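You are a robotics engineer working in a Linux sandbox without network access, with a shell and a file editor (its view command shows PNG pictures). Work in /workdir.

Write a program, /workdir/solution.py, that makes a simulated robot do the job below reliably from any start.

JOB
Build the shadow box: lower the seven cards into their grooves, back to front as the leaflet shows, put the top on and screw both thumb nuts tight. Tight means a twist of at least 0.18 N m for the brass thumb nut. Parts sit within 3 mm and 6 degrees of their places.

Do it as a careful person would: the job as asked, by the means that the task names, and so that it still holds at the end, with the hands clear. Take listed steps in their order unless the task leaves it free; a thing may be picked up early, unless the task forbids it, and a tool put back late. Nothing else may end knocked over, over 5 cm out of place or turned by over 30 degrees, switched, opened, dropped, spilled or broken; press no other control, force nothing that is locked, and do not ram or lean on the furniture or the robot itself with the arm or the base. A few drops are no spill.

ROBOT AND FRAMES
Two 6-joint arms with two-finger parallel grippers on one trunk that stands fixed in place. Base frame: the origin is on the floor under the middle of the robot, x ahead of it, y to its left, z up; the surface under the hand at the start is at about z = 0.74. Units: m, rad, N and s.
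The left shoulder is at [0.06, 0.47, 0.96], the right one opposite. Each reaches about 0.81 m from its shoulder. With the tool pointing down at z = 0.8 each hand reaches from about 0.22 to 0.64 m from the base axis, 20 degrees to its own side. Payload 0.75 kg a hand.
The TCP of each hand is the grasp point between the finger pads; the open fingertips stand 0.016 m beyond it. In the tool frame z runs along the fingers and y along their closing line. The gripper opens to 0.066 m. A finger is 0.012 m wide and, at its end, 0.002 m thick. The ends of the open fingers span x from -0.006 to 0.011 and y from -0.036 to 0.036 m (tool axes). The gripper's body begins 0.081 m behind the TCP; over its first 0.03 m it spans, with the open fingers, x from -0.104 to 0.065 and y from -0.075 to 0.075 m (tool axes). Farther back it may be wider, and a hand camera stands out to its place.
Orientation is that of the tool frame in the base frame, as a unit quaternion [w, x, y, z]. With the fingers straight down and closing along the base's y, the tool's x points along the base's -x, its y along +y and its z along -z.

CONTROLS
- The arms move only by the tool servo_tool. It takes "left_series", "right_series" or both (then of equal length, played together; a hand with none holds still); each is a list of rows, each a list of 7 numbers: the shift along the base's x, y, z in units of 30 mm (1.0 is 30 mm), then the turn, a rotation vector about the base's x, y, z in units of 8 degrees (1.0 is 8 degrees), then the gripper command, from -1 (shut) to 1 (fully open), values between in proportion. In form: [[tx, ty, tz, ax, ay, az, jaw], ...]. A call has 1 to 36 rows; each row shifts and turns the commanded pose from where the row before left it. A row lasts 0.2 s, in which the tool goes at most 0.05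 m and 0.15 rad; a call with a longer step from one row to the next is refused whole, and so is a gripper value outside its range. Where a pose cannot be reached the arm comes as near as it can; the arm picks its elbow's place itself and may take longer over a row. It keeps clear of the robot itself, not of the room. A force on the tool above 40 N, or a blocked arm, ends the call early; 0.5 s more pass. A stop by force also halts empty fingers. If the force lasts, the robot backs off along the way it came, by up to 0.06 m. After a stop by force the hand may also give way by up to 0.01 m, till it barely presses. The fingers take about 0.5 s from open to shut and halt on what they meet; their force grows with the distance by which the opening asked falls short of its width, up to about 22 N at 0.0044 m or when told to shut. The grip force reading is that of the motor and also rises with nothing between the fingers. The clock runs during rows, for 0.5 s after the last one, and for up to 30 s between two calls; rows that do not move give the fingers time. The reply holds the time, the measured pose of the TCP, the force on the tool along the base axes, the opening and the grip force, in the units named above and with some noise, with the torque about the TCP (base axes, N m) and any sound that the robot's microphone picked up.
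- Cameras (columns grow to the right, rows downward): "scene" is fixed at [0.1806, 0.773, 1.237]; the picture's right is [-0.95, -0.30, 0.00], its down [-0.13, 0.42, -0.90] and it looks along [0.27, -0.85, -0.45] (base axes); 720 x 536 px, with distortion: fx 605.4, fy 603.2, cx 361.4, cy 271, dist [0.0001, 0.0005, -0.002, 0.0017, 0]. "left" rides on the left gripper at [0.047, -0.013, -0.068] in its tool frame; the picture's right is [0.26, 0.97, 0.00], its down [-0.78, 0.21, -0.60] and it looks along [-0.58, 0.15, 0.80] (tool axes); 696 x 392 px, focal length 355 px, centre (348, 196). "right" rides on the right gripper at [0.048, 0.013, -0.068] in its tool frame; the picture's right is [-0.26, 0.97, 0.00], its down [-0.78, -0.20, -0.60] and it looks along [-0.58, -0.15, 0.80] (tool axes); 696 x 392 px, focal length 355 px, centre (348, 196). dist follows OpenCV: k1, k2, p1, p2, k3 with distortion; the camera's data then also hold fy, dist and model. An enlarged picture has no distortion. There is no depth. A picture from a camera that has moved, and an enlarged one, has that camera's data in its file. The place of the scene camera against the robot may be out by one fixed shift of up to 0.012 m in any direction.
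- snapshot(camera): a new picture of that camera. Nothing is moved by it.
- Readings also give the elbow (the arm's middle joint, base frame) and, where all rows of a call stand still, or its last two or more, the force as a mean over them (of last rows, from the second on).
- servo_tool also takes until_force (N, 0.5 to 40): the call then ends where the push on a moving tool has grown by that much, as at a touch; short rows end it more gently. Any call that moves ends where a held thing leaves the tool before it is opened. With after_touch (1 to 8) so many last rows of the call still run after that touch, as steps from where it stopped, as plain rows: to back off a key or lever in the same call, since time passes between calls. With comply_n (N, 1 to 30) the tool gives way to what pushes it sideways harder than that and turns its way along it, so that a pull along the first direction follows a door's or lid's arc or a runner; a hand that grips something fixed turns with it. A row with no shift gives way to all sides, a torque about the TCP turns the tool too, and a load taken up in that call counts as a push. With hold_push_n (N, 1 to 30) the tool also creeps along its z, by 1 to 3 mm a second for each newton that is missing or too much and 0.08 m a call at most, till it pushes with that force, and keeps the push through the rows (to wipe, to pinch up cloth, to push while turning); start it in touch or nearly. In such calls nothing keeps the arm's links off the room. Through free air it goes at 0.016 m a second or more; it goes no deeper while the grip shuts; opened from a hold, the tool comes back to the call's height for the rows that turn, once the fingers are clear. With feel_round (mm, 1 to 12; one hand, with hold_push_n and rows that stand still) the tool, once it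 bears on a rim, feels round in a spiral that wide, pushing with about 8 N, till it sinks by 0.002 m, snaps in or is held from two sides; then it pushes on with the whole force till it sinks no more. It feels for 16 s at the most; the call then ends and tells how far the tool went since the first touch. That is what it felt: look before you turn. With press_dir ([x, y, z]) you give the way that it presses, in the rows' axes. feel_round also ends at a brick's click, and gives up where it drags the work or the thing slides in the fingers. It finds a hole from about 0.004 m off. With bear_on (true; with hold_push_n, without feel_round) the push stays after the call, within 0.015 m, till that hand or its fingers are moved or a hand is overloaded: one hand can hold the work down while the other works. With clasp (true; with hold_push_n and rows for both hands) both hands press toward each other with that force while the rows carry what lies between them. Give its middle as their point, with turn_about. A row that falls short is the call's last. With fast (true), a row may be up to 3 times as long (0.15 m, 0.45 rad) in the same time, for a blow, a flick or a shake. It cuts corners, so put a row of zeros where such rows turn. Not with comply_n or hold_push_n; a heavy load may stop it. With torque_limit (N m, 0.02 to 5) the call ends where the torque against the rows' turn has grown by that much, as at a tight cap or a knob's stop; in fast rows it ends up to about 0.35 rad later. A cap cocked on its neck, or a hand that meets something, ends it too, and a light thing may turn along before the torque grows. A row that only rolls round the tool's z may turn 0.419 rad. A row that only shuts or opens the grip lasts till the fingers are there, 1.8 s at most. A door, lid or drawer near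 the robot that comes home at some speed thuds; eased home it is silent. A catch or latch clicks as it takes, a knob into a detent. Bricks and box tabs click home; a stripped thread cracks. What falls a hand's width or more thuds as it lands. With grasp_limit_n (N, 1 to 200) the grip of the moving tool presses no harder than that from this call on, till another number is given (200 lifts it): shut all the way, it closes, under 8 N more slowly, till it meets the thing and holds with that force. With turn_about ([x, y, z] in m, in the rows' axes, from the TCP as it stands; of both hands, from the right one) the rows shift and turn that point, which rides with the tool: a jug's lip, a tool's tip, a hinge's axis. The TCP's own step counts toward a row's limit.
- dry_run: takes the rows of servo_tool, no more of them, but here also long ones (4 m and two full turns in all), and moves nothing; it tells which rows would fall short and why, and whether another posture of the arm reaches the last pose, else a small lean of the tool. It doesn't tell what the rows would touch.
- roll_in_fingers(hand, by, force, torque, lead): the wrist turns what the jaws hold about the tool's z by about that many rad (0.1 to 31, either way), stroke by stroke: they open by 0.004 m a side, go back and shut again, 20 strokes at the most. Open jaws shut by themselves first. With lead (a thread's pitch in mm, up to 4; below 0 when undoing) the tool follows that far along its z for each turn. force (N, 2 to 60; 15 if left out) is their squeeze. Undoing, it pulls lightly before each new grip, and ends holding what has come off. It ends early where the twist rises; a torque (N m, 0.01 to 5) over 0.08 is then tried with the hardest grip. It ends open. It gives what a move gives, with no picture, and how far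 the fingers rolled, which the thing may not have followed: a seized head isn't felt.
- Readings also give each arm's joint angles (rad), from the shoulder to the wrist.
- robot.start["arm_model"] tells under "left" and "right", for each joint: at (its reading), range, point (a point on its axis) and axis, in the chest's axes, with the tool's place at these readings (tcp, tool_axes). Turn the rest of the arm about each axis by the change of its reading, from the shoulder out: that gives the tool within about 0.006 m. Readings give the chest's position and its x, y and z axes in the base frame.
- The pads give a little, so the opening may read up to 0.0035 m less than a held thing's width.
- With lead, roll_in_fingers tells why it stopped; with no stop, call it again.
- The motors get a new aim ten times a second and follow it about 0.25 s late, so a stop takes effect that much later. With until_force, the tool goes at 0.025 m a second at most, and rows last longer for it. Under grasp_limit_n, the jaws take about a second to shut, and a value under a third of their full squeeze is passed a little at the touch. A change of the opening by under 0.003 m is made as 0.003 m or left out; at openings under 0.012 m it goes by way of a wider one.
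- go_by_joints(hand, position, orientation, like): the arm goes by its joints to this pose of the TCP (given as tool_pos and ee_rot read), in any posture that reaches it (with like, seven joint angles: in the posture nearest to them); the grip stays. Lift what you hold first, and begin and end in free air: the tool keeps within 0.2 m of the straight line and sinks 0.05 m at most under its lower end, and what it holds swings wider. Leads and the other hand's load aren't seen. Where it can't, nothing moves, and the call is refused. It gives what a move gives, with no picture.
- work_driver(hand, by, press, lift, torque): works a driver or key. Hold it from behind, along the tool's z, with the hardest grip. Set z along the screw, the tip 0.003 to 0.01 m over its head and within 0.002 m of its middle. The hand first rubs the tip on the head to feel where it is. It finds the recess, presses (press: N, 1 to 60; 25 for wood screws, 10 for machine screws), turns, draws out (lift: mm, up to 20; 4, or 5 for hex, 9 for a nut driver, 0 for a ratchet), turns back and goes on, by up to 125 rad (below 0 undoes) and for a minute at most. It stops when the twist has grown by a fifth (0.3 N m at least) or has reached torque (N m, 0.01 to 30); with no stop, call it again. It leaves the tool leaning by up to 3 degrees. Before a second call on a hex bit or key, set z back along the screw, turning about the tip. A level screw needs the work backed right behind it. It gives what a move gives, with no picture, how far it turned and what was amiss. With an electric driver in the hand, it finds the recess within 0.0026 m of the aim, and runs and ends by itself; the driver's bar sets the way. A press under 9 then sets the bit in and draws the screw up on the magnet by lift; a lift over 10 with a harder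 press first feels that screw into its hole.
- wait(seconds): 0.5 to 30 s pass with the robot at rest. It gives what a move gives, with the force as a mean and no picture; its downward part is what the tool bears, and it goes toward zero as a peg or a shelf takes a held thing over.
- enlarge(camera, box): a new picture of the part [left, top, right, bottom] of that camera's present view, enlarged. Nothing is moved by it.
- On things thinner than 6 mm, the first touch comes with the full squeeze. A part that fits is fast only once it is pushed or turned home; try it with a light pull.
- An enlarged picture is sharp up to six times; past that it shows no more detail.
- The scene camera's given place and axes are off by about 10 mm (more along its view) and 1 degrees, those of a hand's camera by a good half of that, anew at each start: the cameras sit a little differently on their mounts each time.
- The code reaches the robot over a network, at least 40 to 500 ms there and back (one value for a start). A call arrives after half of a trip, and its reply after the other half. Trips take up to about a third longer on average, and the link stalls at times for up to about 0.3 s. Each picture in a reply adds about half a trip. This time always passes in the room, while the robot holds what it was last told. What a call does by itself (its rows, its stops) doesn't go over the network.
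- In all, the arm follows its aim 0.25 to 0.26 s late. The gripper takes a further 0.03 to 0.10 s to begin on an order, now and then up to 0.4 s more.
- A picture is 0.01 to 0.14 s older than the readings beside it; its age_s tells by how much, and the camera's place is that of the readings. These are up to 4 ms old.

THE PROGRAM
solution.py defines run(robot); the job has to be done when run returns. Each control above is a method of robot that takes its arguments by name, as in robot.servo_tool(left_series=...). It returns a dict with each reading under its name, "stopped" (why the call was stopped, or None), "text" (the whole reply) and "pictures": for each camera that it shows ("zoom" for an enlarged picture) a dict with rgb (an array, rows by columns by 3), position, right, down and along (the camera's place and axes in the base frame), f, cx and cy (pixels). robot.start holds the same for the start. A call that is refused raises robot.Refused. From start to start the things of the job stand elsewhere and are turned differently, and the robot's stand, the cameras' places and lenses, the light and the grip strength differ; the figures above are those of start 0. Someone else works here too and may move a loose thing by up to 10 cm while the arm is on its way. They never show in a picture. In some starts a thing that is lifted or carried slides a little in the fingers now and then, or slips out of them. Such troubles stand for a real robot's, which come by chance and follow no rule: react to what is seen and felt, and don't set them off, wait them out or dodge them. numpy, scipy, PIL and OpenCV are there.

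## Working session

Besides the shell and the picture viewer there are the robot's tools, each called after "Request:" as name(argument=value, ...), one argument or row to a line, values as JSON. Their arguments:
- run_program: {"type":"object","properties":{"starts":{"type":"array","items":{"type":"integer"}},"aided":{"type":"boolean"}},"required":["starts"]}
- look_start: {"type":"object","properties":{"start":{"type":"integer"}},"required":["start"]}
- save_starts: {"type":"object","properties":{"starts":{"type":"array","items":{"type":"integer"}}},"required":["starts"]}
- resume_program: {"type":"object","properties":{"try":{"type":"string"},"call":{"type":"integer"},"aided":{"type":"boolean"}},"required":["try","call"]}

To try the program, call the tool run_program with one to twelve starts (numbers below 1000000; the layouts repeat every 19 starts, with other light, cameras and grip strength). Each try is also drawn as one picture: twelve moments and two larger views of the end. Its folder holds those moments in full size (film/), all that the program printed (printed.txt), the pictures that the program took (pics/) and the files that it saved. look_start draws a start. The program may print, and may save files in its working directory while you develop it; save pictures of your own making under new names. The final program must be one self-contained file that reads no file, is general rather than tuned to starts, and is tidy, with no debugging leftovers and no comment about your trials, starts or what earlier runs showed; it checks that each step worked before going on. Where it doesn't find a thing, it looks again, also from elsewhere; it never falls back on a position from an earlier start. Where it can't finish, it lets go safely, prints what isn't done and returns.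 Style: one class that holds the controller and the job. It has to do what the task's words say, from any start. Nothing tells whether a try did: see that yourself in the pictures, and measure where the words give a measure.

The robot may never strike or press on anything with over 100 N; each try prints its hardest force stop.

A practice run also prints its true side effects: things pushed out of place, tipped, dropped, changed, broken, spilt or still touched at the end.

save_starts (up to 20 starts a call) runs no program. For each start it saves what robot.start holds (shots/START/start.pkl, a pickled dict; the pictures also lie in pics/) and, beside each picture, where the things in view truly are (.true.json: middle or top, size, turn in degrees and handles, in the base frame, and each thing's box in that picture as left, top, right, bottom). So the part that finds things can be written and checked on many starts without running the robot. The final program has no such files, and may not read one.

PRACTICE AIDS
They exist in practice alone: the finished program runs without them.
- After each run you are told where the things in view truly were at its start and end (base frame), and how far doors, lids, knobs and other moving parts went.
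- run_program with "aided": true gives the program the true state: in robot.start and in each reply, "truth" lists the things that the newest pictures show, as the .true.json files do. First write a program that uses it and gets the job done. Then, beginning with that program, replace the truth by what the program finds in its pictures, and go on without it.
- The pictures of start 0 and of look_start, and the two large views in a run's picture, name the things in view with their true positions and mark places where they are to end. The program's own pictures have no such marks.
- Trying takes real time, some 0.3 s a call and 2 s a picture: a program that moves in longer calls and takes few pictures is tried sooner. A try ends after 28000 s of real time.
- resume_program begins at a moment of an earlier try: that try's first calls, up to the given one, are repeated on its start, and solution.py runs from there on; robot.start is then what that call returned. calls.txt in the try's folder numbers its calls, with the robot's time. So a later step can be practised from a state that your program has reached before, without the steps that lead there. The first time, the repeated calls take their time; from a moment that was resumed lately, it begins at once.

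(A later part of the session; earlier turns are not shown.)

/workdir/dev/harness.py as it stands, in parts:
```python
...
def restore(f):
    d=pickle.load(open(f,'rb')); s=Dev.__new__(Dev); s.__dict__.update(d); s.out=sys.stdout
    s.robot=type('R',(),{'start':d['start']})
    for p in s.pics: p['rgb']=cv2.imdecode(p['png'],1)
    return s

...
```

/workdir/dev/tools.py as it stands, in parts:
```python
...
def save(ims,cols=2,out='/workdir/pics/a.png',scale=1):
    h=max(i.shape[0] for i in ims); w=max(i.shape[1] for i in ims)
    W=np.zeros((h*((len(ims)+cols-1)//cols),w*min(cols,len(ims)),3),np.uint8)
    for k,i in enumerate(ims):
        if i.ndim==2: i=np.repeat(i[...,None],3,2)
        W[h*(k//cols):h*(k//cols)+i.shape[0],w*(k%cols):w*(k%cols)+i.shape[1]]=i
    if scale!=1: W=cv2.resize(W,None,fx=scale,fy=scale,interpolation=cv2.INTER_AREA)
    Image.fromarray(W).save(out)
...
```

Request:
run_program(
  starts=[130,133,134,135,116,118,122,123,124,126,127,129],
)

```text
start 130: the program ran to its end; ended at 763 s after 408 calls; force stops 0; side effects: none; picture: runs/039_start130/film.png
truly, at the start (base frame, m): black tree card middle [0.51, -0.18, 0.787], turned -90.0 degrees; green meadow card middle [0.505, 0.195, 0.787], turned -90.0 degrees; teal pine wood card middle [0.63, -0.18, 0.787], turned -90.0 degrees; blue hill card middle [0.565, 0.195, 0.787], turned -90.0 degrees; purple mountain card middle [0.57, -0.18, 0.787], turned -90.0 degrees; pink cloud card middle [0.445, 0.195, 0.787], turned -90.0 degrees; yellow sun card middle [0.625, 0.195, 0.787], turned -90.0 degrees; oak top with a knob middle [0.513, 0.4, 0.767], turned -153.0 degrees; brass thumb nut middle [0.613, -0.295, 0.751], turned 72.0 degrees; brass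 thumb nut middle [0.535, -0.3, 0.751], turned 90.0 degrees; grooved oak frame middle [0.55, 0.01, 0.802], turned -90.0 degrees; shadow box project tray middle [0.53, 0.01, 0.75], turned -90.0 degrees
truly, at the end (base frame, m): black tree card middle [0.51, -0.18, 0.787], turned -90.0 degrees; green meadow card middle [0.505, 0.195, 0.787], turned -90.0 degrees; teal pine wood card middle [0.63, -0.18, 0.787], turned -90.0 degrees; blue hill card middle [0.565, 0.195, 0.787], turned -90.0 degrees; purple mountain card middle [0.569, -0.174, 0.787], turned -90.0 degrees; pink cloud card middle [0.445, 0.195, 0.787], turned -90.0 degrees; yellow sun card middle [0.625, 0.195, 0.787], turned -90.0 degrees; oak top with a knob middle [0.549, 0.007, 0.851], turned 90.0 degrees; brass thumb nut middle [0.55, 0.074, 0.852], turned 88.0 degrees; brass thumb nut middle [0.548, -0.06, 0.852], turned 41.0 degrees; grooved oak frame middle [0.549, 0.007, 0.802], turned -91.0 degrees; shadow box project tray middle [0.53, 0.01, 0.75], turned -90.0 degrees
Trouble with putting the left nut on: induced.
The right nut is down and bore 0.27 N m.
The left nut is down and bore 0.29 N m.
The shadow box is built.

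start 133: the program ran to its end; ended at 274 s after 154 calls; force stops 0; side effects: none; picture: runs/039_start133/film.png
truly, at the start (base frame, m): black tree card middle [0.46, -0.23, 0.787], turned -90.0 degrees; green meadow card middle [0.455, 0.145, 0.787], turned -90.0 degrees; teal pine wood card middle [0.58, -0.23, 0.787], turned -90.0 degrees; blue hill card middle [0.515, 0.145, 0.787], turned -90.0 degrees; purple mountain card middle [0.52, -0.23, 0.787], turned -90.0 degrees; pink cloud card middle [0.395, 0.145, 0.787], turned -90.0 degrees; yellow sun card middle [0.575, 0.145, 0.787], turned -90.0 degrees; oak top with a knob middle [0.477, 0.315, 0.766], turned 18.0 degrees; brass thumb nut middle [0.555, -0.35, 0.751], turned 90.0 degrees; brass thumb nut middle [0.495, -0.331, 0.751], turned 154.0 degrees; grooved oak frame middle [0.5, -0.04, 0.802], turned -90.0 degrees; shadow box project tray middle [0.48, -0.04, 0.75], turned -90.0 degrees
truly, at the end (base frame, m): black tree card middle [0.461, -0.233, 0.787], turned -90.0 degrees; green meadow card middle [0.455, 0.145, 0.787], turned -90.0 degrees; teal pine wood card middle [0.579, -0.23, 0.787], turned -90.0 degrees; blue hill card middle [0.515, 0.145, 0.787], turned -90.0 degrees; purple mountain card middle [0.519, -0.23, 0.787], turned -90.0 degrees; pink cloud card middle [0.395, 0.145, 0.787], turned -90.0 degrees; yellow sun card middle [0.575, 0.145, 0.787], turned -90.0 degrees; oak top with a knob middle [0.426, -0.014, 0.851], turned -90.0 degrees; brass thumb nut middle [0.426, -0.081, 0.857], turned 96.0 degrees; brass thumb nut middle [0.427, 0.053, 0.857], turned -173.0 degrees; grooved oak frame middle [0.426, -0.014, 0.802], turned -90.0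 degrees; shadow box project tray middle [0.479, -0.04, 0.75], turned -90.0 degrees; shadow box leaflet middle [0.764, -0.124, 0.873], turned -91.0 degrees
Trouble with putting the top on: it has slipped out of the fingers.
Trouble with putting the left nut on: induced.

start 134: the program ran to its end; ended at 548 s after 372 calls; force stops 0; side effects: none; picture: runs/039_start134/film.png
truly, at the start (base frame, m): black tree card middle [0.51, -0.18, 0.787], turned -90.0 degrees; green meadow card middle [0.505, 0.195, 0.787], turned -90.0 degrees; teal pine wood card middle [0.63, -0.18, 0.787], turned -90.0 degrees; blue hill card middle [0.565, 0.195, 0.787], turned -90.0 degrees; purple mountain card middle [0.57, -0.18, 0.787], turned -90.0 degrees; pink cloud card middle [0.445, 0.195, 0.787], turned -90.0 degrees; yellow sun card middle [0.625, 0.195, 0.787], turned -90.0 degrees; oak top with a knob middle [0.505, 0.377, 0.767], turned -41.0 degrees; brass thumb nut middle [0.605, -0.3, 0.751], turned 90.0 degrees; brass thumb nut middle [0.535, -0.3, 0.751], turned 90.0 degrees
truly, at the end (base frame, m): black tree card middle [0.51, -0.18, 0.787], turned -90.0 degrees; green meadow card middle [0.505, 0.195, 0.787], turned -90.0 degrees; teal pine wood card middle [0.63, -0.18, 0.787], turned -90.0 degrees; blue hill card middle [0.565, 0.195, 0.787], turned -90.0 degrees; purple mountain card middle [0.57, -0.18, 0.787], turned -90.0 degrees; pink cloud card middle [0.445, 0.195, 0.787], turned -90.0 degrees; yellow sun card middle [0.625, 0.195, 0.787], turned -90.0 degrees; oak top with a knob middle [0.551, 0.008, 0.851], turned -90.0 degrees; brass thumb nut middle [0.551, -0.06, 0.852], turned -32.0 degrees; brass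 thumb nut middle [0.552, 0.074, 0.852], turned 83.0 degrees; grooved oak frame middle [0.551, 0.007, 0.802], turned -90.0 degrees; shadow box project tray middle [0.53, 0.01, 0.75], turned -90.0 degrees
Trouble with putting the right nut on: induced.
The right nut is down and bore 0.27 N m.
The left nut is down and bore 0.31 N m.
The shadow box is built.

start 135: the program ran to its end; ended at 216 s after 141 calls; force stops 0; side effects: none; picture: runs/039_start135/film.png
truly, at the start (base frame, m): black tree card middle [0.46, -0.18, 0.787], turned -90.0 degrees; green meadow card middle [0.455, 0.195, 0.787], turned -90.0 degrees; teal pine wood card middle [0.58, -0.18, 0.787], turned -90.0 degrees; blue hill card middle [0.515, 0.195, 0.787], turned -90.0 degrees; purple mountain card middle [0.52, -0.18, 0.787], turned -90.0 degrees; pink cloud card middle [0.395, 0.195, 0.787], turned -90.0 degrees; yellow sun card middle [0.575, 0.195, 0.787], turned -90.0 degrees; oak top with a knob middle [0.374, 0.352, 0.767], turned 17.0 degrees; brass thumb nut middle [0.555, -0.3, 0.751], turned 90.0 degrees; brass thumb nut middle [0.478, -0.32, 0.751], turned 27.0 degrees; grooved oak frame middle [0.5, 0.01, 0.802], turned -90.0 degrees; shadow box project tray middle [0.48, 0.01, 0.75], turned -90.0 degrees
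truly, at the end (base frame, m): black tree card middle [0.46, -0.18, 0.787], turned -90.0 degrees; green meadow card middle [0.455, 0.195, 0.787], turned -90.0 degrees; teal pine wood card middle [0.58, -0.18, 0.787], turned -90.0 degrees; blue hill card middle [0.515, 0.195, 0.787], turned -90.0 degrees; purple mountain card middle [0.522, -0.178, 0.787], turned -90.0 degrees; pink cloud card middle [0.395, 0.195, 0.787], turned -90.0 degrees; yellow sun card middle [0.575, 0.195, 0.787], turned -90.0 degrees; oak top with a knob middle [0.436, 0.003, 0.851], turned -90.0 degrees; brass thumb nut middle [0.436, 0.07, 0.857], turned 123.0 degrees; brass thumb nut middle [0.437, -0.065, 0.857], turned -4.0 degrees; grooved oak frame middle [0.436, 0.003, 0.802], turned -90.0 degrees; shadow box project tray middle [0.48, 0.01, 0.75], turned -90.0 degrees; shadow box leaflet middle [0.802, -0.075, 0.873], turned -103.0 degrees
Trouble with putting the left nut on: induced.

start 116: the program ran to its end; ended at 529 s after 350 calls; force stops 0; side effects: none; picture: runs/039_start116/film.png
truly, at the start (base frame, m): black tree card middle [0.46, -0.18, 0.787], turned -90.0 degrees; green meadow card middle [0.455, 0.195, 0.787], turned -90.0 degrees; teal pine wood card middle [0.58, -0.18, 0.787], turned -90.0 degrees; blue hill card middle [0.515, 0.195, 0.787], turned -90.0 degrees; purple mountain card middle [0.52, -0.18, 0.787], turned -90.0 degrees; pink cloud card middle [0.395, 0.195, 0.787], turned -90.0 degrees; yellow sun card middle [0.575, 0.195, 0.787], turned -90.0 degrees; oak top with a knob middle [0.374, 0.352, 0.767], turned 17.0 degrees; brass thumb nut middle [0.555, -0.3, 0.751], turned 90.0 degrees; brass thumb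 nut middle [0.478, -0.32, 0.751], turned 27.0 degrees; grooved oak frame middle [0.5, 0.01, 0.802], turned -90.0 degrees; shadow box project tray middle [0.48, 0.01, 0.75], turned -90.0 degrees
truly, at the end (base frame, m): black tree card middle [0.46, -0.18, 0.787], turned -90.0 degrees; green meadow card middle [0.456, 0.195, 0.787], turned -90.0 degrees; teal pine wood card middle [0.58, -0.18, 0.787], turned -90.0 degrees; blue hill card middle [0.516, 0.195, 0.787], turned -90.0 degrees; purple mountain card middle [0.52, -0.18, 0.787], turned -90.0 degrees; pink cloud card middle [0.396, 0.195, 0.787], turned -90.0 degrees; yellow sun card middle [0.576, 0.195, 0.787], turned -90.0 degrees; oak top with a knob middle [0.502, 0.01, 0.851], turned -90.0 degrees; brass thumb nut middle [0.502, -0.058, 0.852], turned 32.0 degrees; brass thumb nut middle [0.503, 0.076, 0.852], turned 24.0 degrees; grooved oak frame middle [0.502, 0.009, 0.802], turned -90.0 degrees; shadow box project tray middle [0.481, 0.01, 0.75], turned -90.0 degrees
The right nut is down and bore 0.30 N m.
The left nut is down and bore 0.31 N m.
The shadow box is built.

start 118: the program ran to its end; ended at 581 s after 371 calls; force stops 0; side effects: none; picture: runs/039_start118/film.png
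truly, at the start (base frame, m): black tree card middle [0.46, -0.18, 0.787], turned -90.0 degrees; green meadow card middle [0.455, 0.195, 0.787], turned -90.0 degrees; teal pine wood card middle [0.58, -0.18, 0.787], turned -90.0 degrees; blue hill card middle [0.515, 0.195, 0.787], turned -90.0 degrees; purple mountain card middle [0.52, -0.18, 0.787], turned -90.0 degrees; pink cloud card middle [0.395, 0.195, 0.787], turned -90.0 degrees; yellow sun card middle [0.575, 0.195, 0.787], turned -90.0 degrees; oak top with a knob middle [0.58, 0.313, 0.766], turned -178.0 degrees; brass thumb nut middle [0.565, -0.317, 0.751], turned -16.0 degrees; brass thumb nut middle [0.485, -0.3, 0.751], turned 90.0 degrees; grooved oak frame middle [0.499, 0.01, 0.802], turned -90.0 degrees; shadow box project tray middle [0.48, 0.01, 0.75], turned -90.0 degrees
truly, at the end (base frame, m): black tree card middle [0.46, -0.18, 0.787], turned -90.0 degrees; green meadow card middle [0.455, 0.195, 0.787], turned -90.0 degrees; teal pine wood card middle [0.58, -0.18, 0.787], turned -90.0 degrees; blue hill card middle [0.515, 0.195, 0.787], turned -90.0 degrees; purple mountain card middle [0.52, -0.18, 0.787], turned -90.0 degrees; pink cloud card middle [0.395, 0.195, 0.787], turned -90.0 degrees; yellow sun card middle [0.575, 0.195, 0.787], turned -90.0 degrees; oak top with a knob middle [0.5, 0.01, 0.851], turned 91.0 degrees; brass thumb nut middle [0.5, -0.058, 0.852], turned -70.0 degrees; brass thumb nut middle [0.5, 0.076, 0.852], turned 113.0 degrees; grooved oak frame middle [0.499, 0.009, 0.802], turned -90.0 degrees; shadow box project tray middle [0.48, 0.01, 0.75], turned -90.0 degrees
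Trouble with putting the right nut on: it does not sit on its stud.
The right nut is down and bore 0.34 N m.
The left nut is down and bore 0.31 N m.
The shadow box is built.

start 122: the program ran to its end; ended at 661 s after 395 calls; force stops 0; side effects: none; picture: runs/039_start122/film.png
truly, at the start (base frame, m): black tree card middle [0.46, -0.18, 0.787], turned -90.0 degrees; green meadow card middle [0.455, 0.195, 0.787], turned -90.0 degrees; teal pine wood card middle [0.58, -0.18, 0.787], turned -90.0 degrees; blue hill card middle [0.515, 0.195, 0.787], turned -90.0 degrees; purple mountain card middle [0.52, -0.18, 0.787], turned -90.0 degrees; pink cloud card middle [0.395, 0.195, 0.787], turned -90.0 degrees; yellow sun card middle [0.575, 0.195, 0.787], turned -90.0 degrees; oak top with a knob middle [0.588, 0.368, 0.767], turned 174.0 degrees; brass thumb nut middle [0.571, -0.312, 0.751], turned -27.0 degrees; brass thumb nut middle [0.485, -0.3, 0.751], turned 90.0 degrees; grooved oak frame middle [0.5, 0.01, 0.802], turned -90.0 degrees; shadow box project tray middle [0.48, 0.01, 0.75], turned -90.0 degrees
truly, at the end (base frame, m): black tree card middle [0.461, -0.178, 0.787], turned -90.0 degrees; green meadow card middle [0.455, 0.195, 0.787], turned -90.0 degrees; teal pine wood card middle [0.58, -0.18, 0.787], turned -90.0 degrees; blue hill card middle [0.515, 0.195, 0.787], turned -90.0 degrees; purple mountain card middle [0.52, -0.179, 0.787], turned -90.0 degrees; pink cloud card middle [0.395, 0.195, 0.787], turned -90.0 degrees; yellow sun card middle [0.575, 0.195, 0.787], turned -90.0 degrees; oak top with a knob middle [0.502, 0.008, 0.851], turned 90.0 degrees; brass thumb nut middle [0.502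, 0.076, 0.852], turned -79.0 degrees; brass thumb nut middle [0.501, -0.058, 0.852], turned 55.0 degrees; grooved oak frame middle [0.501, 0.009, 0.802], turned -90.0 degrees; shadow box project tray middle [0.48, 0.01, 0.75], turned -90.0 degrees
The right nut is down and bore 0.31 N m.
The left nut is down and bore 0.30 N m.
The shadow box is built.

start 123: the program ran to its end; ended at 324 s after 199 calls; force stops 0; side effects: none; picture: runs/039_start123/film.png
truly, at the start (base frame, m): black tree card middle [0.46, -0.18, 0.787], turned -90.0 degrees; green meadow card middle [0.455, 0.195, 0.787], turned -90.0 degrees; teal pine wood card middle [0.58, -0.18, 0.787], turned -90.0 degrees; blue hill card middle [0.515, 0.195, 0.787], turned -90.0 degrees; purple mountain card middle [0.52, -0.18, 0.787], turned -90.0 degrees; pink cloud card middle [0.395, 0.195, 0.787], turned -90.0 degrees; yellow sun card middle [0.575, 0.195, 0.787], turned -90.0 degrees; oak top with a knob middle [0.406, 0.357, 0.764], turned -112.0 degrees; brass thumb nut middle [0.555, -0.3, 0.751], turned 90.0 degrees; brass thumb nut middle [0.473, -0.295, 0.751], turned -165.0 degrees; grooved oak frame middle [0.499, 0.01, 0.802], turned -90.0 degrees; shadow box project tray middle [0.48, 0.01, 0.75], turned -90.0 degrees
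truly, at the end (base frame, m): black tree card middle [0.46, -0.18, 0.787], turned -90.0 degrees; green meadow card middle [0.455, 0.195, 0.787], turned -90.0 degrees; teal pine wood card middle [0.58, -0.18, 0.787], turned -90.0 degrees; blue hill card middle [0.515, 0.195, 0.787], turned -90.0 degrees; purple mountain card middle [0.52, -0.179, 0.787], turned -90.0 degrees; pink cloud card middle [0.395, 0.195, 0.787], turned -90.0 degrees; yellow sun card middle [0.575, 0.195, 0.787], turned -90.0 degrees; oak top with a knob middle [0.425, 0.003, 0.851], turned -90.0 degrees; brass thumb nut middle [0.425, 0.07, 0.857], turned 142.0 degrees; brass thumb nut middle [0.426, -0.064, 0.857], turned 157.0 degrees; grooved oak frame middle [0.425, 0.003, 0.802], turned -90.0 degrees; shadow box project tray middle [0.48, 0.01, 0.75], turned -90.0 degrees
Trouble with putting the right nut on: it does not sit on its stud.
Trouble with putting the right nut on: it is nowhere to be seen.
Trouble with putting the right nut on: it is nowhere to be seen.

start 124: the program ran to its end; ended at 632 s after 325 calls; force stops 0; side effects: none; picture: runs/039_start124/film.png
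truly, at the start (base frame, m): black tree card middle [0.51, -0.18, 0.787], turned -90.0 degrees; green meadow card middle [0.505, 0.195, 0.787], turned -90.0 degrees; teal pine wood card middle [0.63, -0.18, 0.787], turned -90.0 degrees; blue hill card middle [0.565, 0.195, 0.787], turned -90.0 degrees; purple mountain card middle [0.57, -0.18, 0.787], turned -90.0 degrees; pink cloud card middle [0.445, 0.195, 0.787], turned -90.0 degrees; yellow sun card middle [0.625, 0.195, 0.787], turned -90.0 degrees; oak top with a knob middle [0.477, 0.325, 0.763], turned 3.0 degrees; brass thumb nut middle [0.588, -0.32, 0.751], turned 67.0 degrees; brass thumb nut middle [0.535, -0.3, 0.751], turned 90.0 degrees; grooved oak frame middle [0.549, 0.01, 0.802], turned -90.0 degrees
truly, at the end (base frame, m): black tree card middle [0.51, -0.18, 0.787], turned -90.0 degrees; green meadow card middle [0.505, 0.195, 0.787], turned -90.0 degrees; teal pine wood card middle [0.63, -0.18, 0.787], turned -90.0 degrees; blue hill card middle [0.565, 0.195, 0.787], turned -90.0 degrees; purple mountain card middle [0.57, -0.18, 0.787], turned -90.0 degrees; pink cloud card middle [0.445, 0.195, 0.787], turned -90.0 degrees; yellow sun card middle [0.625, 0.195, 0.787], turned -90.0 degrees; oak top with a knob middle [0.548, 0.008, 0.851], turned -90.0 degrees; brass thumb nut middle [0.548, -0.06, 0.852], turned -106.0 degrees; brass thumb nut middle [0.549, 0.074, 0.852], turned 112.0 degrees; grooved oak frame middle [0.548, 0.007, 0.802], turned -90.0 degrees; shadow box project tray middle [0.53, 0.01, 0.75], turned -90.0 degrees
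The right nut is down and bore 0.33 N m.
The left nut is down and bore 0.34 N m.
The shadow box is built.

start 126: the program ran to its end; ended at 348 s after 234 calls; force stops 5, the hardest at 45 N; side effects: none; picture: runs/039_start126/film.png
truly, at the start (base frame, m): black tree card middle [0.46, -0.18, 0.787], turned -90.0 degrees; green meadow card middle [0.455, 0.195, 0.787], turned -90.0 degrees; teal pine wood card middle [0.58, -0.18, 0.787], turned -90.0 degrees; blue hill card middle [0.515, 0.195, 0.787], turned -90.0 degrees; purple mountain card middle [0.52, -0.18, 0.787], turned -90.0 degrees; pink cloud card middle [0.395, 0.195, 0.787], turned -90.0 degrees; yellow sun card middle [0.575, 0.195, 0.787], turned -90.0 degrees; oak top with a knob middle [0.406, 0.353, 0.766], turned -6.0 degrees; brass thumb nut middle [0.555, -0.3, 0.751], turned 90.0 degrees; brass thumb nut middle [0.485, -0.3, 0.751], turned 90.0 degrees; grooved oak frame middle [0.5, 0.01, 0.802], turned -90.0 degrees; shadow box project tray middle [0.48, 0.01, 0.75], turned -90.0 degrees
truly, at the end (base frame, m): black tree card middle [0.475, -0.187, 0.787], turned -89.0 degrees; green meadow card middle [0.462, 0.196, 0.787], turned -89.0 degrees; teal pine wood card middle [0.595, -0.177, 0.787], turned -89.0 degrees; blue hill card middle [0.522, 0.197, 0.787], turned -89.0 degrees; purple mountain card middle [0.535, -0.178, 0.787], turned -89.0 degrees; pink cloud card middle [0.402, 0.195, 0.787], turned -89.0 degrees; yellow sun card middle [0.582, 0.197, 0.787], turned -89.0 degrees; oak top with a knob middle [0.455, 0.017, 0.851], turned -82.0 degrees; brass thumb nut middle [0.444, 0.082, 0.857], turned 133.0 degrees; brass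 thumb nut middle [0.454, -0.126, 0.751], turned 70.0 degrees; grooved oak frame middle [0.454, 0.016, 0.802], turned -82.0 degrees; shadow box project tray middle [0.49, 0.011, 0.75], turned -89.0 degrees
Trouble with putting the left nut on: the nut is not at the fingers.
Trouble with putting the right nut on: it has slipped out of the fingers.
Trouble with putting the right nut on: the fingers missed it.
Trouble with putting the right nut on: the fingers missed it.
Trouble with putting the right nut on: the fingers missed it.
Trouble with putting the right nut on: the fingers missed it.
Not done: putting the right nut on; tightening the right nut; tightening the left nut; putting the box back.

start 127: the program ran to its end; ended at 265 s after 178 calls; force stops 10, the hardest at 51 N; side effects: none; picture: runs/039_start127/film.png
truly, at the start (base frame, m): black tree card middle [0.41, -0.18, 0.787], turned -90.0 degrees; green meadow card middle [0.405, 0.195, 0.787], turned -90.0 degrees; teal pine wood card middle [0.53, -0.18, 0.787], turned -90.0 degrees; blue hill card middle [0.465, 0.195, 0.787], turned -90.0 degrees; purple mountain card middle [0.47, -0.18, 0.787], turned -90.0 degrees; pink cloud card middle [0.345, 0.195, 0.787], turned -90.0 degrees; yellow sun card middle [0.525, 0.195, 0.787], turned -90.0 degrees; oak top with a knob middle [0.465, 0.363, 0.766], turned -63.0 degrees; brass thumb nut middle [0.498, -0.28, 0.751], turned 155.0 degrees; brass thumb nut middle [0.439, -0.284, 0.751], turned -98.0 degrees; grooved oak frame middle [0.449, 0.01, 0.802], turned -90.0 degrees; shadow box project tray middle [0.43, 0.01, 0.75], turned -90.0 degrees; shadow box leaflet middle [0.72, 0.031, 0.873], turned -96.0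 degrees
truly, at the end (base frame, m): black tree card middle [0.39, -0.184, 0.787], turned -92.0 degrees; green meadow card middle [0.395, 0.194, 0.787], turned -92.0 degrees; teal pine wood card middle [0.511, -0.184, 0.787], turned -92.0 degrees; blue hill card middle [0.455, 0.192, 0.787], turned -92.0 degrees; purple mountain card middle [0.449, -0.181, 0.787], turned -92.0 degrees; pink cloud card middle [0.335, 0.196, 0.787], turned -92.0 degrees; yellow sun card middle [0.517, 0.19, 0.787], turned -92.0 degrees; oak top with a knob middle [0.416, 0.004, 0.851], turned -94.0 degrees; brass thumb nut middle [0.412, -0.064, 0.857], turned 162.0 degrees; brass thumb nut middle [0.422, 0.07, 0.857], turned -58.0 degrees; grooved oak frame middle [0.416, 0.003, 0.802], turned -94.0 degrees; shadow box project tray middle [0.415, 0.008, 0.75], turned -92.0 degrees; shadow box leaflet middle [0.72, 0.031, 0.873], turned -96.0 degrees
Trouble with putting the left nut on: the fingers missed it.
Trouble with putting the left nut on: the fingers missed it.

start 129: the program ran to its end; ended at 215 s after 110 calls; force stops 0; side effects: none; picture: runs/039_start129/film.png
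truly, at the start (base frame, m): black tree card middle [0.51, -0.23, 0.787], turned -90.0 degrees; green meadow card middle [0.505, 0.145, 0.787], turned -90.0 degrees; teal pine wood card middle [0.63, -0.23, 0.787], turned -90.0 degrees; blue hill card middle [0.565, 0.145, 0.787], turned -90.0 degrees; purple mountain card middle [0.57, -0.23, 0.787], turned -90.0 degrees; pink cloud card middle [0.445, 0.145, 0.787], turned -90.0 degrees; yellow sun card middle [0.625, 0.145, 0.787], turned -90.0 degrees; oak top with a knob middle [0.494, 0.358, 0.767], turned 73.0 degrees; brass thumb nut middle [0.605, -0.35, 0.751], turned 90.0 degrees; brass thumb nut middle [0.535, -0.35, 0.751], turned 90.0 degrees; grooved oak frame middle [0.55, -0.04, 0.802], turned -90.0 degrees; shadow box project tray middle [0.53, -0.04, 0.75], turned -90.0 degrees
truly, at the end (base frame, m): black tree card middle [0.51, -0.23, 0.787], turned -90.0 degrees; green meadow card middle [0.505, 0.145, 0.787], turned -90.0 degrees; teal pine wood card middle [0.63, -0.23, 0.787], turned -90.0 degrees; blue hill card middle [0.565, 0.145, 0.787], turned -90.0 degrees; purple mountain card middle [0.57, -0.228, 0.787], turned -90.0 degrees; pink cloud card middle [0.445, 0.145, 0.787], turned -90.0 degrees; yellow sun card middle [0.625, 0.145, 0.787], turned -90.0 degrees; oak top with a knob middle [0.443, -0.012, 0.851], turned 90.0 degrees; brass thumb nut middle [0.444, 0.055, 0.857], turned 142.0 degrees; brass thumb nut middle [0.444, -0.079, 0.857], turned 77.0 degrees; grooved oak frame middle [0.443, -0.012, 0.802], turned -90.0 degrees; shadow box project tray middle [0.53, -0.04, 0.75], turned -90.0 degrees; shadow box leaflet middle [0.861, -0.07, 0.873], turned -107.0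 degrees
```

```bash
cd /workdir && for s in 118 123; do echo == $s; awk '/STEP putting the right nut/{f=1} f{print} /TROUBLE/{if(f)exit}' runs/039_start$s/log.txt | cut -c1-150 | tail -24; done
```

```text
== 118
 89 138.7   mv right [ 569. -323.  810.] [-15.   0.   0.] err [-5.3  0.6 -3.5] 0.4deg st 0.532 F [-2.2, -1.1, -1.0] op 0.0659
 90 138.7 nut 0.898 [-0.71  0.69  0.01 -0.02 -0.21  0.  ] [-0.49  1.57 62.99] in frame [ 122.27 -320.88   -0.7 ]
 91 140.1   mv right [ 568. -322.  785.] [-15.   0.   0.] err [ 1.2 -1.4 -2. ] 0.4deg st 0.530 F [-0.7, -0.2, -0.9] op 0.042
 92 141.3   mv right [ 568. -322.  785.] [-15.   0.   0.] err [1.  0.3 1.4] 0.6deg st 0.530 F [9.5, 2.7, -1.6] op 0.042
 93 142.8   mv right [ 568. -322.  765.] [-15.   0.   0.] err [ 0.3 -0.7  1.1] 0.4deg st 0.529 F [5.5, 1.5, -1.0] op 0.042
 94 143.8 grip 0.025 33.0
 95 145.4   mv right [ 568. -323.  791.] [-15.   0.   0.] err [-1.1 -0.3 -2.1] 0.4deg st 0.530 F [2.9, 0.0, -2.0] op 0.0248
 96 147.4   mv right [ 567. -323.  913.] [-15.  -0.   0.] err [2.4 2.7 0.9] 0.1deg st 0.551 F [-6.5, -0.9, -4.0] op 0.0248
 97 150.4   mv right [441. -72. 913.] [-44.   0.   0.] err [ 0.4 -1.8  1.3] 1.8deg st 0.572 F [-11.3, -12.9, -4.3] op 0.0248
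 98 150.4 frame 0.691 [-0.23 -0.07 -0.11 -0.1   0.01 -0.01]
 99 152.2   mv right [441. -72. 897.] [-44.   0.   0.] err [ 0.5 -0.8 -4.9] 0.5deg st 0.568 F [-7.5, -7.9, -3.8] op 0.0248
100 152.2 nut 0.83 [-0.65 -0.19  0.24  0.01 -0.29 -0.  ] [ 4.41  0.19 22.37] in frame [ -0.28 -67.71 125.37]
100 152.2 box 0.971 [-0.13  1.07 -0.88  0.04  0.06  0.  ]
101 153.8   mv right [442. -71. 886.] [-44.   0.   0.] err [0.9 1.  1.2] 0.3deg st 0.566 F [10.4, 11.0, 1.7] op 0.0248
101 153.8 off [0.97 1.09]
102 155.1   mv right [442. -71. 886.] [-44.   0.   0.] err [0.4 0.4 0.9] 0.1deg st 0.566 F [2.2, 3.2, -1.3] op 0.0248
102 155.1 off [0.45 0.4 ]
103 156.7   mv right [442. -71. 870.] [-44.   0.   0.] err [-1.  -1.1  1.6] 0.2deg st 0.562 F [-3.2, -3.6, -1.0] op 0.0248
104 156.7 nut 0.847 [-0.03  0.02  0.16 -0.12 -0.09  0.01] [ 4.45  0.2  22.21] in frame [ -0.98 -68.02 105.42]
104 156.7 hole [ -0.98  -1.02 105.42] 0.165
106 159.7   mv right [440. -72. 921.] [-44.   1.   0.] err [1.8 0.9 0.2] 0.3deg st 0.573 F [8.2, 8.3, 2.3] op 0.0398
107 159.7 frame 0.696 [-0.72 -1.85  0.52 -0.19  0.23 -0.26]
107 159.7 nut on 0.423 [-1.95  3.25 -7.52 -0.04 -0.59  0.  ]
107 159.7 TROUBLE putting the right nut on it does not sit on its stud
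== 123
 99 171.4 nut 0.875 [-0.49  0.47  0.27 -0.35  0.34 -0.  ] [ 0.89  4.78 60.81] in frame [  43.47 -298.66    1.8 ]
100 173.4   mv right [ 484. -295.  786.] [-15.   0.   0.] err [-0.7 -0.6  0.6] 0.2deg st 0.459 F [2.8, 0.7, -0.4] op 0.0418
101 175.0   mv right [ 484. -295.  766.] [-15.   0.   0.] err [-0.7  0.3 -1.2] 0.3deg st 0.459 F [-4.0, -2.5, -1.3] op 0.0418
102 176.2 grip 0.023 33.6
103 177.9   mv right [ 483. -294.  790.] [-15.   0.   0.] err [-0.2  0.4 -1.3] 0.2deg st 0.459 F [-1.0, -0.2, -2.3] op 0.0232
104 180.1   mv right [ 483. -294.  910.] [-15.   0.   0.] err [2.6 0.7 0.1] 0.1deg st 0.483 F [-2.6, -1.9, -2.7] op 0.0232
105 182.9   mv right [437. -65. 910.] [-44.   1.   0.] err [ 0.5 -1.5 -3.4] 1.7deg st 0.572 F [-6.5, -8.0, -3.0] op 0.0232
106 182.9 frame 0.619 [ 0.08  0.32  0.09 -0.07 -0.1  -0.09]
107 185.2   mv right [436. -65. 894.] [-44.   0.   0.] err [ 1.   1.1 -1.3] 0.4deg st 0.568 F [10.3, 11.4, 1.7] op 0.0232
108 185.2 nut 0.844 [ 0.24  0.14 -3.01 -0.07 -0.37 -0.  ] [ 2.9  -0.29 23.57] in frame [  1.36 -65.78 125.64]
108 185.2 box 0.962 [-0.33  0.99  1.96  0.01 -0.   -0.12]
109 187.1   mv right [436. -64. 888.] [-44.   1.   0.] err [-1.1 -0.3 -1.9] 0.5deg st 0.567 F [-1.7, -1.5, -1.9] op 0.0232
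109 187.1 off [1.26 0.48]
110 188.6   mv right [436. -64. 888.] [-44.   1.   0.] err [0.7 0.2 2.6] 0.6deg st 0.567 F [3.5, 3.1, 0.0] op 0.0232
110 188.6 off [0.8  0.38]
111 189.9   mv right [436. -64. 888.] [-44.   1.   0.] err [-0.7  0.2  0.5] 0.2deg st 0.567 F [-3.3, -3.3, -2.8] op 0.0232
111 189.9 off [0.66 0.13]
112 191.7   mv right [436. -64. 871.] [-44.   1.   0.] err [-0.3 -0.5  2.7] 0.2deg st 0.564 F [6.8, 6.5, 5.9] op 0.0232
113 191.7 nut 0.858 [ 0.06  0.    0.07 -0.02 -0.41  0.  ] [ 2.84 -0.27 23.51] in frame [ -0.26 -67.5  106.44]
113 191.7 hole [ -0.26  -0.5  106.44] 0.347
115 195.2   mv right [436. -65. 924.] [-45.   0.   0.] err [ 0.5  0.7 -1.2] 0.3deg st 0.576 F [4.5, 5.2, -0.4] op 0.04
116 195.2 frame 0.63 [ 0.08 -0.92 -0.46  0.11 -0.01  0.07]
116 195.2 nut on 0.369 [ 0.51  5.24 -8.06  0.26 -0.3  -0.  ]
116 195.2 TROUBLE putting the right nut on it does not sit on its stud
```

```bash
cd /workdir && for s in 126 127; do echo == $s; grep -B2 -A2 "STOP" runs/039_start$s/log.txt | cut -c1-190 | head -24; done; grep -B12 "TROUBLE" runs/039_start126/log.txt | cut -c1-170 | head -30
```

```text
== 126
118 180.9   mv right [ 487. -301.  791.] [-15.  -0.   0.] err [ 0.5 -0.1 -2.3] 0.6deg st 0.461 F [4.1, 1.6, -2.5] op 0.024
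119 182.9   mv right [ 488. -302.  910.] [-15.   0.   0.] err [ 3.5  1.9 -0.7] 0.2deg st 0.484 F [6.4, 3.1, -0.5] op 0.024
120 185.8    servo_tool STOP stopped in row 9 (right hand): the held thing left the tool; the commanded pose is now the measured one ['heard: thud', 'stopped in row 9 (right hand): the held 
120 185.8 TROUBLE putting the right nut on it has slipped out of the fingers
120 185.8 STEP putting the right nut on
--
146 222.5   mv right [ 453. -128.  765.] [-15.   0.   0.] err [ 3.3  1.8 11.5] 1.1deg st 0.521 F [-2.2, 1.0, 21.2] op 0.0429
147 223.8   mv right [ 453. -128.  765.] [-15.   0.   0.] err [ 3.4  2.1 11.5] 1.2deg st 0.521 F [-7.7, -5.1, 32.2] op 0.0432
148 224.8    servo_tool STOP stopped in row 3 (right hand): the force on the tool passed its limit at 42 N (the readings are from after the stop); the commanded pose is now the measured one 
148 224.8   mv right [ 453. -128.  765.] [-15.   0.   0.] err [ 3.5  1.9 11.9] 1.1deg st 0.521 F [1.3, 2.1, 1.0] op 0.0419
149 226.1   mv right [ 453. -128.  765.] [-15.   0.   0.] err [ 3.5  2.  11.7] 1.4deg st 0.521 F [3.1, 3.8, 12.8] op 0.0419
--
172 260.4   mv right [ 455. -126.  787.] [-15.  -3. -10.] err [-0.1  1.9  1. ] 0.7deg st 0.505 F [2.4, 9.9, 8.1] op 0.0422
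173 261.9   mv right [ 455. -126.  767.] [-15.  -3. -10.] err [ 5.8  4.8 21.1] 2.2deg st 0.505 F [-12.4, -6.4, 18.8] op 0.0422
174 263.2    servo_tool STOP stopped in row 4 (right hand): the force on the tool passed its limit at 40 N (the readings are from after the stop); the commanded pose is now the measured one 
174 263.2   mv right [ 455. -126.  767.] [-15.  -3. -10.] err [ 8.1  5.7 21.3] 2.8deg st 0.505 F [4.2, 5.6, -0.1] op 0.0422
175 264.7   mv right [ 455. -126.  767.] [-15.  -3. -10.] err [ 7.5  5.6 20.5] 2.9deg st 0.505 F [-1.8, -5.5, 14.5] op 0.0422
176 266.2   mv right [ 455. -126.  767.] [-15.  -3. -10.] err [ 6.6  5.4 20.7] 2.4deg st 0.505 F [-14.0, -17.3, 25.4] op 0.0422
177 267.3    servo_tool STOP stopped in row 3 (right hand): the force on the tool passed its limit at 45 N (the readings are from after the stop); the commanded pose is now the measured one 
177 267.3   mv right [ 455. -126.  767.] [-15.  -3. -10.] err [ 7.6  6.3 20.8] 2.7deg st 0.505 F [-0.9, -0.7, -0.4] op 0.0422
178 268.4 TROUBLE putting the right nut on the fingers missed it
--
199 300.1   mv right [ 455. -127.  767.] [-15.  -3. -10.] err [ 4.1  4.4 12.1] 1.5deg st 0.505 F [-9.6, -7.2, 17.0] op 0.0416
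200 301.3   mv right [ 455. -127.  767.] [-15.  -3. -10.] err [ 4.8  4.8 11.8] 1.5deg st 0.505 F [-11.4, -11.2, 23.5] op 0.0416
== 127
 65 113.3 nut 0.755 [ 2.03 -1.12 -2.02 -0.51 -0.05  0.  ] [18.44 -6.   79.14] in frame [  63.67 -285.63   -1.35]
 66 115.2   mv right [ 493. -280.  782.] [-15.  -8. -29.] err [ 8.5  7.3 20.5] 2.7deg st 0.399 F [-7.4, -3.8, 26.8] op 0.0422
 67 116.4    servo_tool STOP stopped in row 3 (right hand): the force on the tool passed its limit at 40 N (the readings are from after the stop); the commanded pose is now the measured one 
 67 116.4   mv right [ 493. -280.  782.] [-15.  -8. -29.] err [ 9.3  6.3 20.4] 2.6deg st 0.399 F [-3.0, -2.6, 0.3] op 0.0422
 68 117.8   mv right [ 493. -280.  782.] [-15.  -8. -29.] err [ 8.   5.8 14.5] 2.9deg st 0.399 F [4.0, 2.5, 9.9] op 0.0426
 69 119.3   mv right [ 493. -280.  782.] [-15.  -8. -29.] err [ 5.7  3.9 13.3] 2.6deg st 0.399 F [4.0, 0.3, 20.2] op 0.0429
 70 120.6   mv right [ 493. -280.  782.] [-15.  -8. -29.] err [5.7 2.8 8.8] 1.8deg st 0.399 F [2.2, -1.0, 29.0] op 0.0429
 71 121.7    servo_tool STOP stopped in row 3 (right hand): the force on the tool passed its limit at 40 N (the readings are from after the stop); the commanded pose is now the measured one 
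 71 121.7   mv right [ 493. -280.  762.] [-15.  -8. -29.] err [ 1.5 -2.7 10.1] 0.5deg st 0.400 F [4.3, 2.6, -5.5] op 0.0422
 72 123.0   mv right [ 493. -280.  762.] [-15.  -8. -29.] err [ 3.1  5.4 16.4] 2.2deg st 0.400 F [0.0, 1.0, -1.4] op 0.0422
--
 90 149.6   mv right [ 441. -265.  803.] [-15.  -8. -29.] err [ 7.5  1.3 21.8] 3.6deg st 0.367 F [-0.6, -4.9, 15.9] op 0.0661
 91 149.6 nut 0.676 [ 1.26  0.   -1.63 -0.17  0.48 -0.  ] [26.45 -6.51 82.01] in frame [  53.85 -273.89   -3.63]
 92 151.5    servo_tool STOP stopped in row 4 (right hand): the force on the tool passed its limit at 40 N (the readings are from after the stop); the commanded pose is now the measured one 
 92 151.5   mv right [ 464. -271.  783.] [-15.  -8. -29.] err [10.   6.9 21.5] 3.1deg st 0.381 F [3.9, 1.8, 2.4] op 0.0418
 93 152.9   mv right [ 464. -271.  783.] [-15.  -8. -29.] err [ 9.7  6.9 20.7] 3.8deg st 0.381 F [5.4, 4.3, 18.4] op 0.0422
 94 154.1    servo_tool STOP stopped in row 3 (right hand): the force on the tool passed its limit at 51 N (the readings are from after the stop); the commanded pose is now the measured one 
 94 154.1   mv right [ 464. -271.  783.] [-15.  -8. -29.] err [ 8.8  6.8 21.1] 3.6deg st 0.381 F [-1.1, -1.0, 5.0] op 0.0422
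 95 155.6   mv right [ 464. -271.  783.] [-15.  -8. -29.] err [ 7.9  6.9 20.8] 3.4deg st 0.381 F [-3.1, -3.8, 19.4] op 0.0422
 96 156.9    servo_tool STOP stopped in row 4 (right hand): the force on the tool passed its limit at 40 N (the readings are from after the stop); the commanded pose is now the measured one 
 96 156.9   mv right [ 464. -271.  783.] [-15.  -8. -29.] err [ 9.1  7.  21.3] 3.5deg st 0.381 F [-0.1, -0.3, 3.3] op 0.0422
 97 158.9    servo_tool STOP stopped in row 6 (right hand): the force on the tool passed its limit at 40 N (the readings are from after the stop); the commanded pose is now the measured one 
 97 158.9   mv right [ 464. -271.  763.] [-15.  -8. -29.] err [16.8  7.3 40.8] 6.1deg st 0.382 F [-2.0, -2.3, 3.6] op 0.0418
 98 160.4    servo_tool STOP stopped in row 5 (right hand): the force on the tool passed its limit at 40 N (the readings are from after the stop); the commanded pose is now the measured one 
 60  96.2 frame 0.758 [ 0.16  0.43 -0.47 -0.07 -0.19 -0.06]
 60  96.2 top 0.832 [ -0.24   1.04 103.71   0.1    0.3   -0.26] moved [ 0.18  0.36 -0.06  0.08  0.17 -0.03]
 61  98.3   mv left [434.  -1. 864.] [-30. -10. -18.] err [-1.7  2.6  0.4] 0.1deg st 0.544 F [0.0, -1.0, -1.5] op 0.0205
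 63 101.0   mv left [433.   3. 915.] [-30. -10. -18.] err [0.5 1.2 2.2] 0.2deg st 0.553 F [3.3, -5.5, 0.8] op 0.0397
 64 101.0 frame 0.715 [-1.21  1.59  0.18  0.14  0.09 -0.08]
 64 101.0 top on 0.841 [-0.97  0.79  0.41 -1.09  0.79  0.59]
 64 101.0 STEP putting the left nut on
 65 105.1   mv right [ 440. -300.  970.] [5. 7. 6.] err [-0.4  0.4  0.3] 1.3deg st 0.474 F [1.4, 1.5, -0.1] op 0.0659
 66 105.1 find nut 0.841 [ 553.47 -302.42  743.49   -0.      0.      0.  ]
 67 108.1   mv left [343. 149. 952.] [-65. -26.  -7.] err [-0.  -1.1 10.4] 1.5deg st 0.387 F [3.8, -2.8, -0.7] op 0.0656
 68 112.1   mv right [ 527. -295.  804.] [-15.  -8. -29.] err [-6.1 -1.  -2.9] 1.1deg st 0.422 F [-2.9, -1.6, 0.4] op 0.0659
 69 112.1 nut 0.157
 69 112.1 TROUBLE putting the left nut on the nut is not at the fingers
--
109 169.1   mv right [ 369. -300.  970.] [5. 7. 6.] err [ 3.9  1.4 -0.6] 0.5deg st 0.416 F [7.3, 3.5, 1.4] op 0.0659
110 169.1 find nut 0.864 [ 484.04 -300.31  743.52   -0.      0.      0.  ]
111 172.6   mv right [ 488. -301.  810.] [-15.   0.   0.] err [-4.6 -2.8 -2.2] 0.6deg st 0.463 F [2.5, 0.6, -1.1] op 0.0659
112 172.6 nut 0.857 [-0.56 -0.09  1.48 -0.22  0.28 -0.  ] [ 0.36  4.18 62.81] in frame [  46.77 -300.25    1.73]
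113 174.2   mv right [ 487. -301.  786.] [-15.   0.   0.] err [-1.5 -0.8  2.8] 0.2deg st 0.460 F [-1.9, -0.8, 0.2] op 0.0419
114 175.5   mv right [ 487. -301.  786.] [-15.   0.   0.] err [-1.1 -0.7 -1.4] 0.3deg st 0.460 F [-8.1, -2.1, -0.4] op 0.0419
115 176.9   mv right [ 487. -301.  766.] [-15.   0.   0.] err [-0.7  0.6  1.6] 0.2deg st 0.459 F [-6.6, -2.7, -0.6] op 0.0419
116 178.2   mv right [ 487. -301.  766.] [-15.   0.   0.] err [ 0.   0.9 -0.5] 0.2deg st 0.459 F [4.4, 2.3, -1.3] op 0.0419
117 179.2 grip 0.024 28.7
118 180.9   mv right [ 487. -301.  791.] [-15.  -0.   0.] err [ 0.5 -0.1 -2.3] 0.6deg st 0.461 F [4.1, 1.6, -2.5] op 0.024
119 182.9   mv right [ 488. -302.  910.] [-15.   0.   0.] err [ 3.5  1.9 -0.7] 0.2deg st 0.484 F [6.4, 3.1, -0.5] op 0.024
120 185.8    servo_tool STOP stopped in row 9 (right hand): the held thing left the tool; the commanded pose is now the measured one ['heard: thud', 'stopped in row 9 (ri
120 185.8 TROUBLE putting the right nut on it has slipped out of the fingers
--
139 209.6 find nut 0.633 [ 447.79 -125.7   743.5     0.      0.      0.  ]
140 213.6   mv left [342. 148. 953.] [-65. -26.  -7.] err [ 0.8  0.6 -2.3] 1.2deg st 0.388 F [2.8, -3.3, -1.0] op 0.0656
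```

```bash
cd /workdir && grep -B8 -A22 "left the tool" runs/039_start133/log.txt | cut -c1-190; cat > /tmp/v1.py <<'E'
import sys; sys.path.insert(0,'/workdir/dev')
from tools import *
ims=[]
for st,calls in ((118,(107,)),(123,(116,)),(126,(139,142))):
    s=restore(f'runs/039_start{st}/log.pkl')
    for p in s.pics:
        if p['call'] in calls: ims.append(p['rgb']); print(p['call'],p['hand'],p['rgb'].shape,p['f'])
save(ims,2,scale=1.2)
E
python3 /tmp/v1.py
```

```text
 41  76.8 find top 0.883 [470.19 315.   755.76   1.42  -0.78 106.71]
 42  81.9   mv right [ 328. -162.  956.] [65. 26. -7.] err [1.3 1.9 7.5] 1.6deg st 0.371 F [1.1, 1.9, -0.8] op 0.0661
 43  87.2   mv left [470. 313. 833.] [77. 21. -4.] err [-2.7  0.4 -1.9] 2.2deg st 0.462 F [-0.4, 0.8, -0.2] op 0.0661
 44  87.2 top 0.774 [-1.3  -2.03 -0.91 -0.34 -0.21  0.05]
 45  89.1   mv left [472. 312. 802.] [77. 21. -4.] err [-1.4  0.2 -1.1] 0.3deg st 0.461 F [7.9, -4.8, -1.2] op 0.05
 46  90.8   mv left [472. 312. 782.] [77. 21. -4.] err [-1.2  0.7  0. ] 0.3deg st 0.460 F [1.6, 0.0, -1.0] op 0.05
 47  92.5 grip 0.021 27.1
 48  94.3   mv left [471. 312. 807.] [78. 21. -4.] err [ 1.6 -0.6 -1.1] 0.2deg st 0.460 F [6.9, -3.7, -2.7] op 0.0206
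 49  96.5    servo_tool STOP stopped in row 5 (left hand): the held thing left the tool; the commanded pose is now the measured one ['stopped in row 5 (left hand): the held thing left the to
 49  96.5 TROUBLE putting the top on it has slipped out of the fingers
 49  96.5 STEP putting the top on
 52 100.6   mv left [475. 312. 967.] [78. 21. -4.] err [ 0.2 -0.5 -2.4] 0.3deg st 0.501 F [-5.2, 4.1, -3.6] op 0.0199
 55 104.4   mv right [ 328. -161. 1013.] [65. 26. -6.] err [ 0.5 -0.4 -3.1] 0.4deg st 0.406 F [-1.7, -1.3, -2.7] op 0.0661
 56 111.3   mv left [327. 137. 956.] [-65. -26.  -7.] err [0.5 1.2 2.8] 2.2deg st 0.387 F [0.7, -1.3, 1.0] op 0.0661
 57 111.3 frame 0.809 [-0.2   0.2  -0.11 -0.02 -0.04  0.  ]
 58 111.3 frame 0.74 [ 0.33 -0.71 -0.62 -0.36 -0.13 -0.01]
 58 111.3 top on 0.401 [-0.13  4.63  7.48 -0.79  4.63  7.85]
 59 116.3   mv left [354. 317. 984.] [-5. -7.  6.] err [-1.  -0.6  3. ] 0.7deg st 0.406 F [-3.1, 0.8, -1.3] op 0.0661
 60 116.3 find top 0.884 [479.99 309.8  755.44   1.81  -0.97 101.72]
 61 118.5   mv right [ 327. -162.  955.] [65. 26. -7.] err [ 0.1 -0.6  1.7] 0.1deg st 0.371 F [6.4, 4.3, 2.2] op 0.0661
 62 123.6   mv left [480. 307. 832.] [72. 21. -5.] err [-2.3  2.1 -7. ] 1.9deg st 0.468 F [1.5, 0.0, -2.5] op 0.0661
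 63 123.6 top 0.787 [-1.25 -2.25 -0.54 -0.36  0.2   0.01]
 64 125.6   mv left [482. 307. 802.] [72. 21. -6.] err [-0.4  0.8  1. ] 0.1deg st 0.466 F [-0.9, 1.7, -0.1] op 0.05
 65 127.2   mv left [482. 307. 782.] [72. 21. -6.] err [-1.2  0.6 -1.7] 0.2deg st 0.465 F [0.1, -0.3, -1.4] op 0.05
 66 128.6   mv left [482. 307. 782.] [72. 21. -6.] err [ 1.1 -0.4  0.8] 0.3deg st 0.465 F [2.2, -0.7, 0.5] op 0.05
 67 130.5 grip 0.021 26.7
 68 132.3   mv left [483. 306. 808.] [72. 21. -6.] err [ 0.7 -0.5 -0.6] 0.2deg st 0.468 F [4.9, -1.6, -2.0] op 0.0206
 69 134.4   mv left [484. 305. 915.] [72. 21. -6.] err [ 1.4 -0.9 -1.5] 0.5deg st 0.488 F [4.5, -2.8, -0.8] op 0.0206
 70 139.7   mv left [417. -14. 915.] [-30. -11. -17.] err [-0.   1.1 -8.4] 2.5deg st 0.556 F [6.1, -8.1, 0.6] op 0.0203
 71 139.7 frame 0.667 [ 0.08  0.18  0.84  0.32 -0.08  0.06]
 71 139.7 top 0.875 [ -1.61   1.18 130.61  -0.06   1.79  -0.82] moved [-0.35 -0.79 -3.09 -0.16 -0.7  -0.8 ]
107 left (392, 696, 3) 425.3
116 left (392, 696, 3) 425.8
139 right (392, 696, 3) 354.8
142 right (392, 696, 3) 354.8
```

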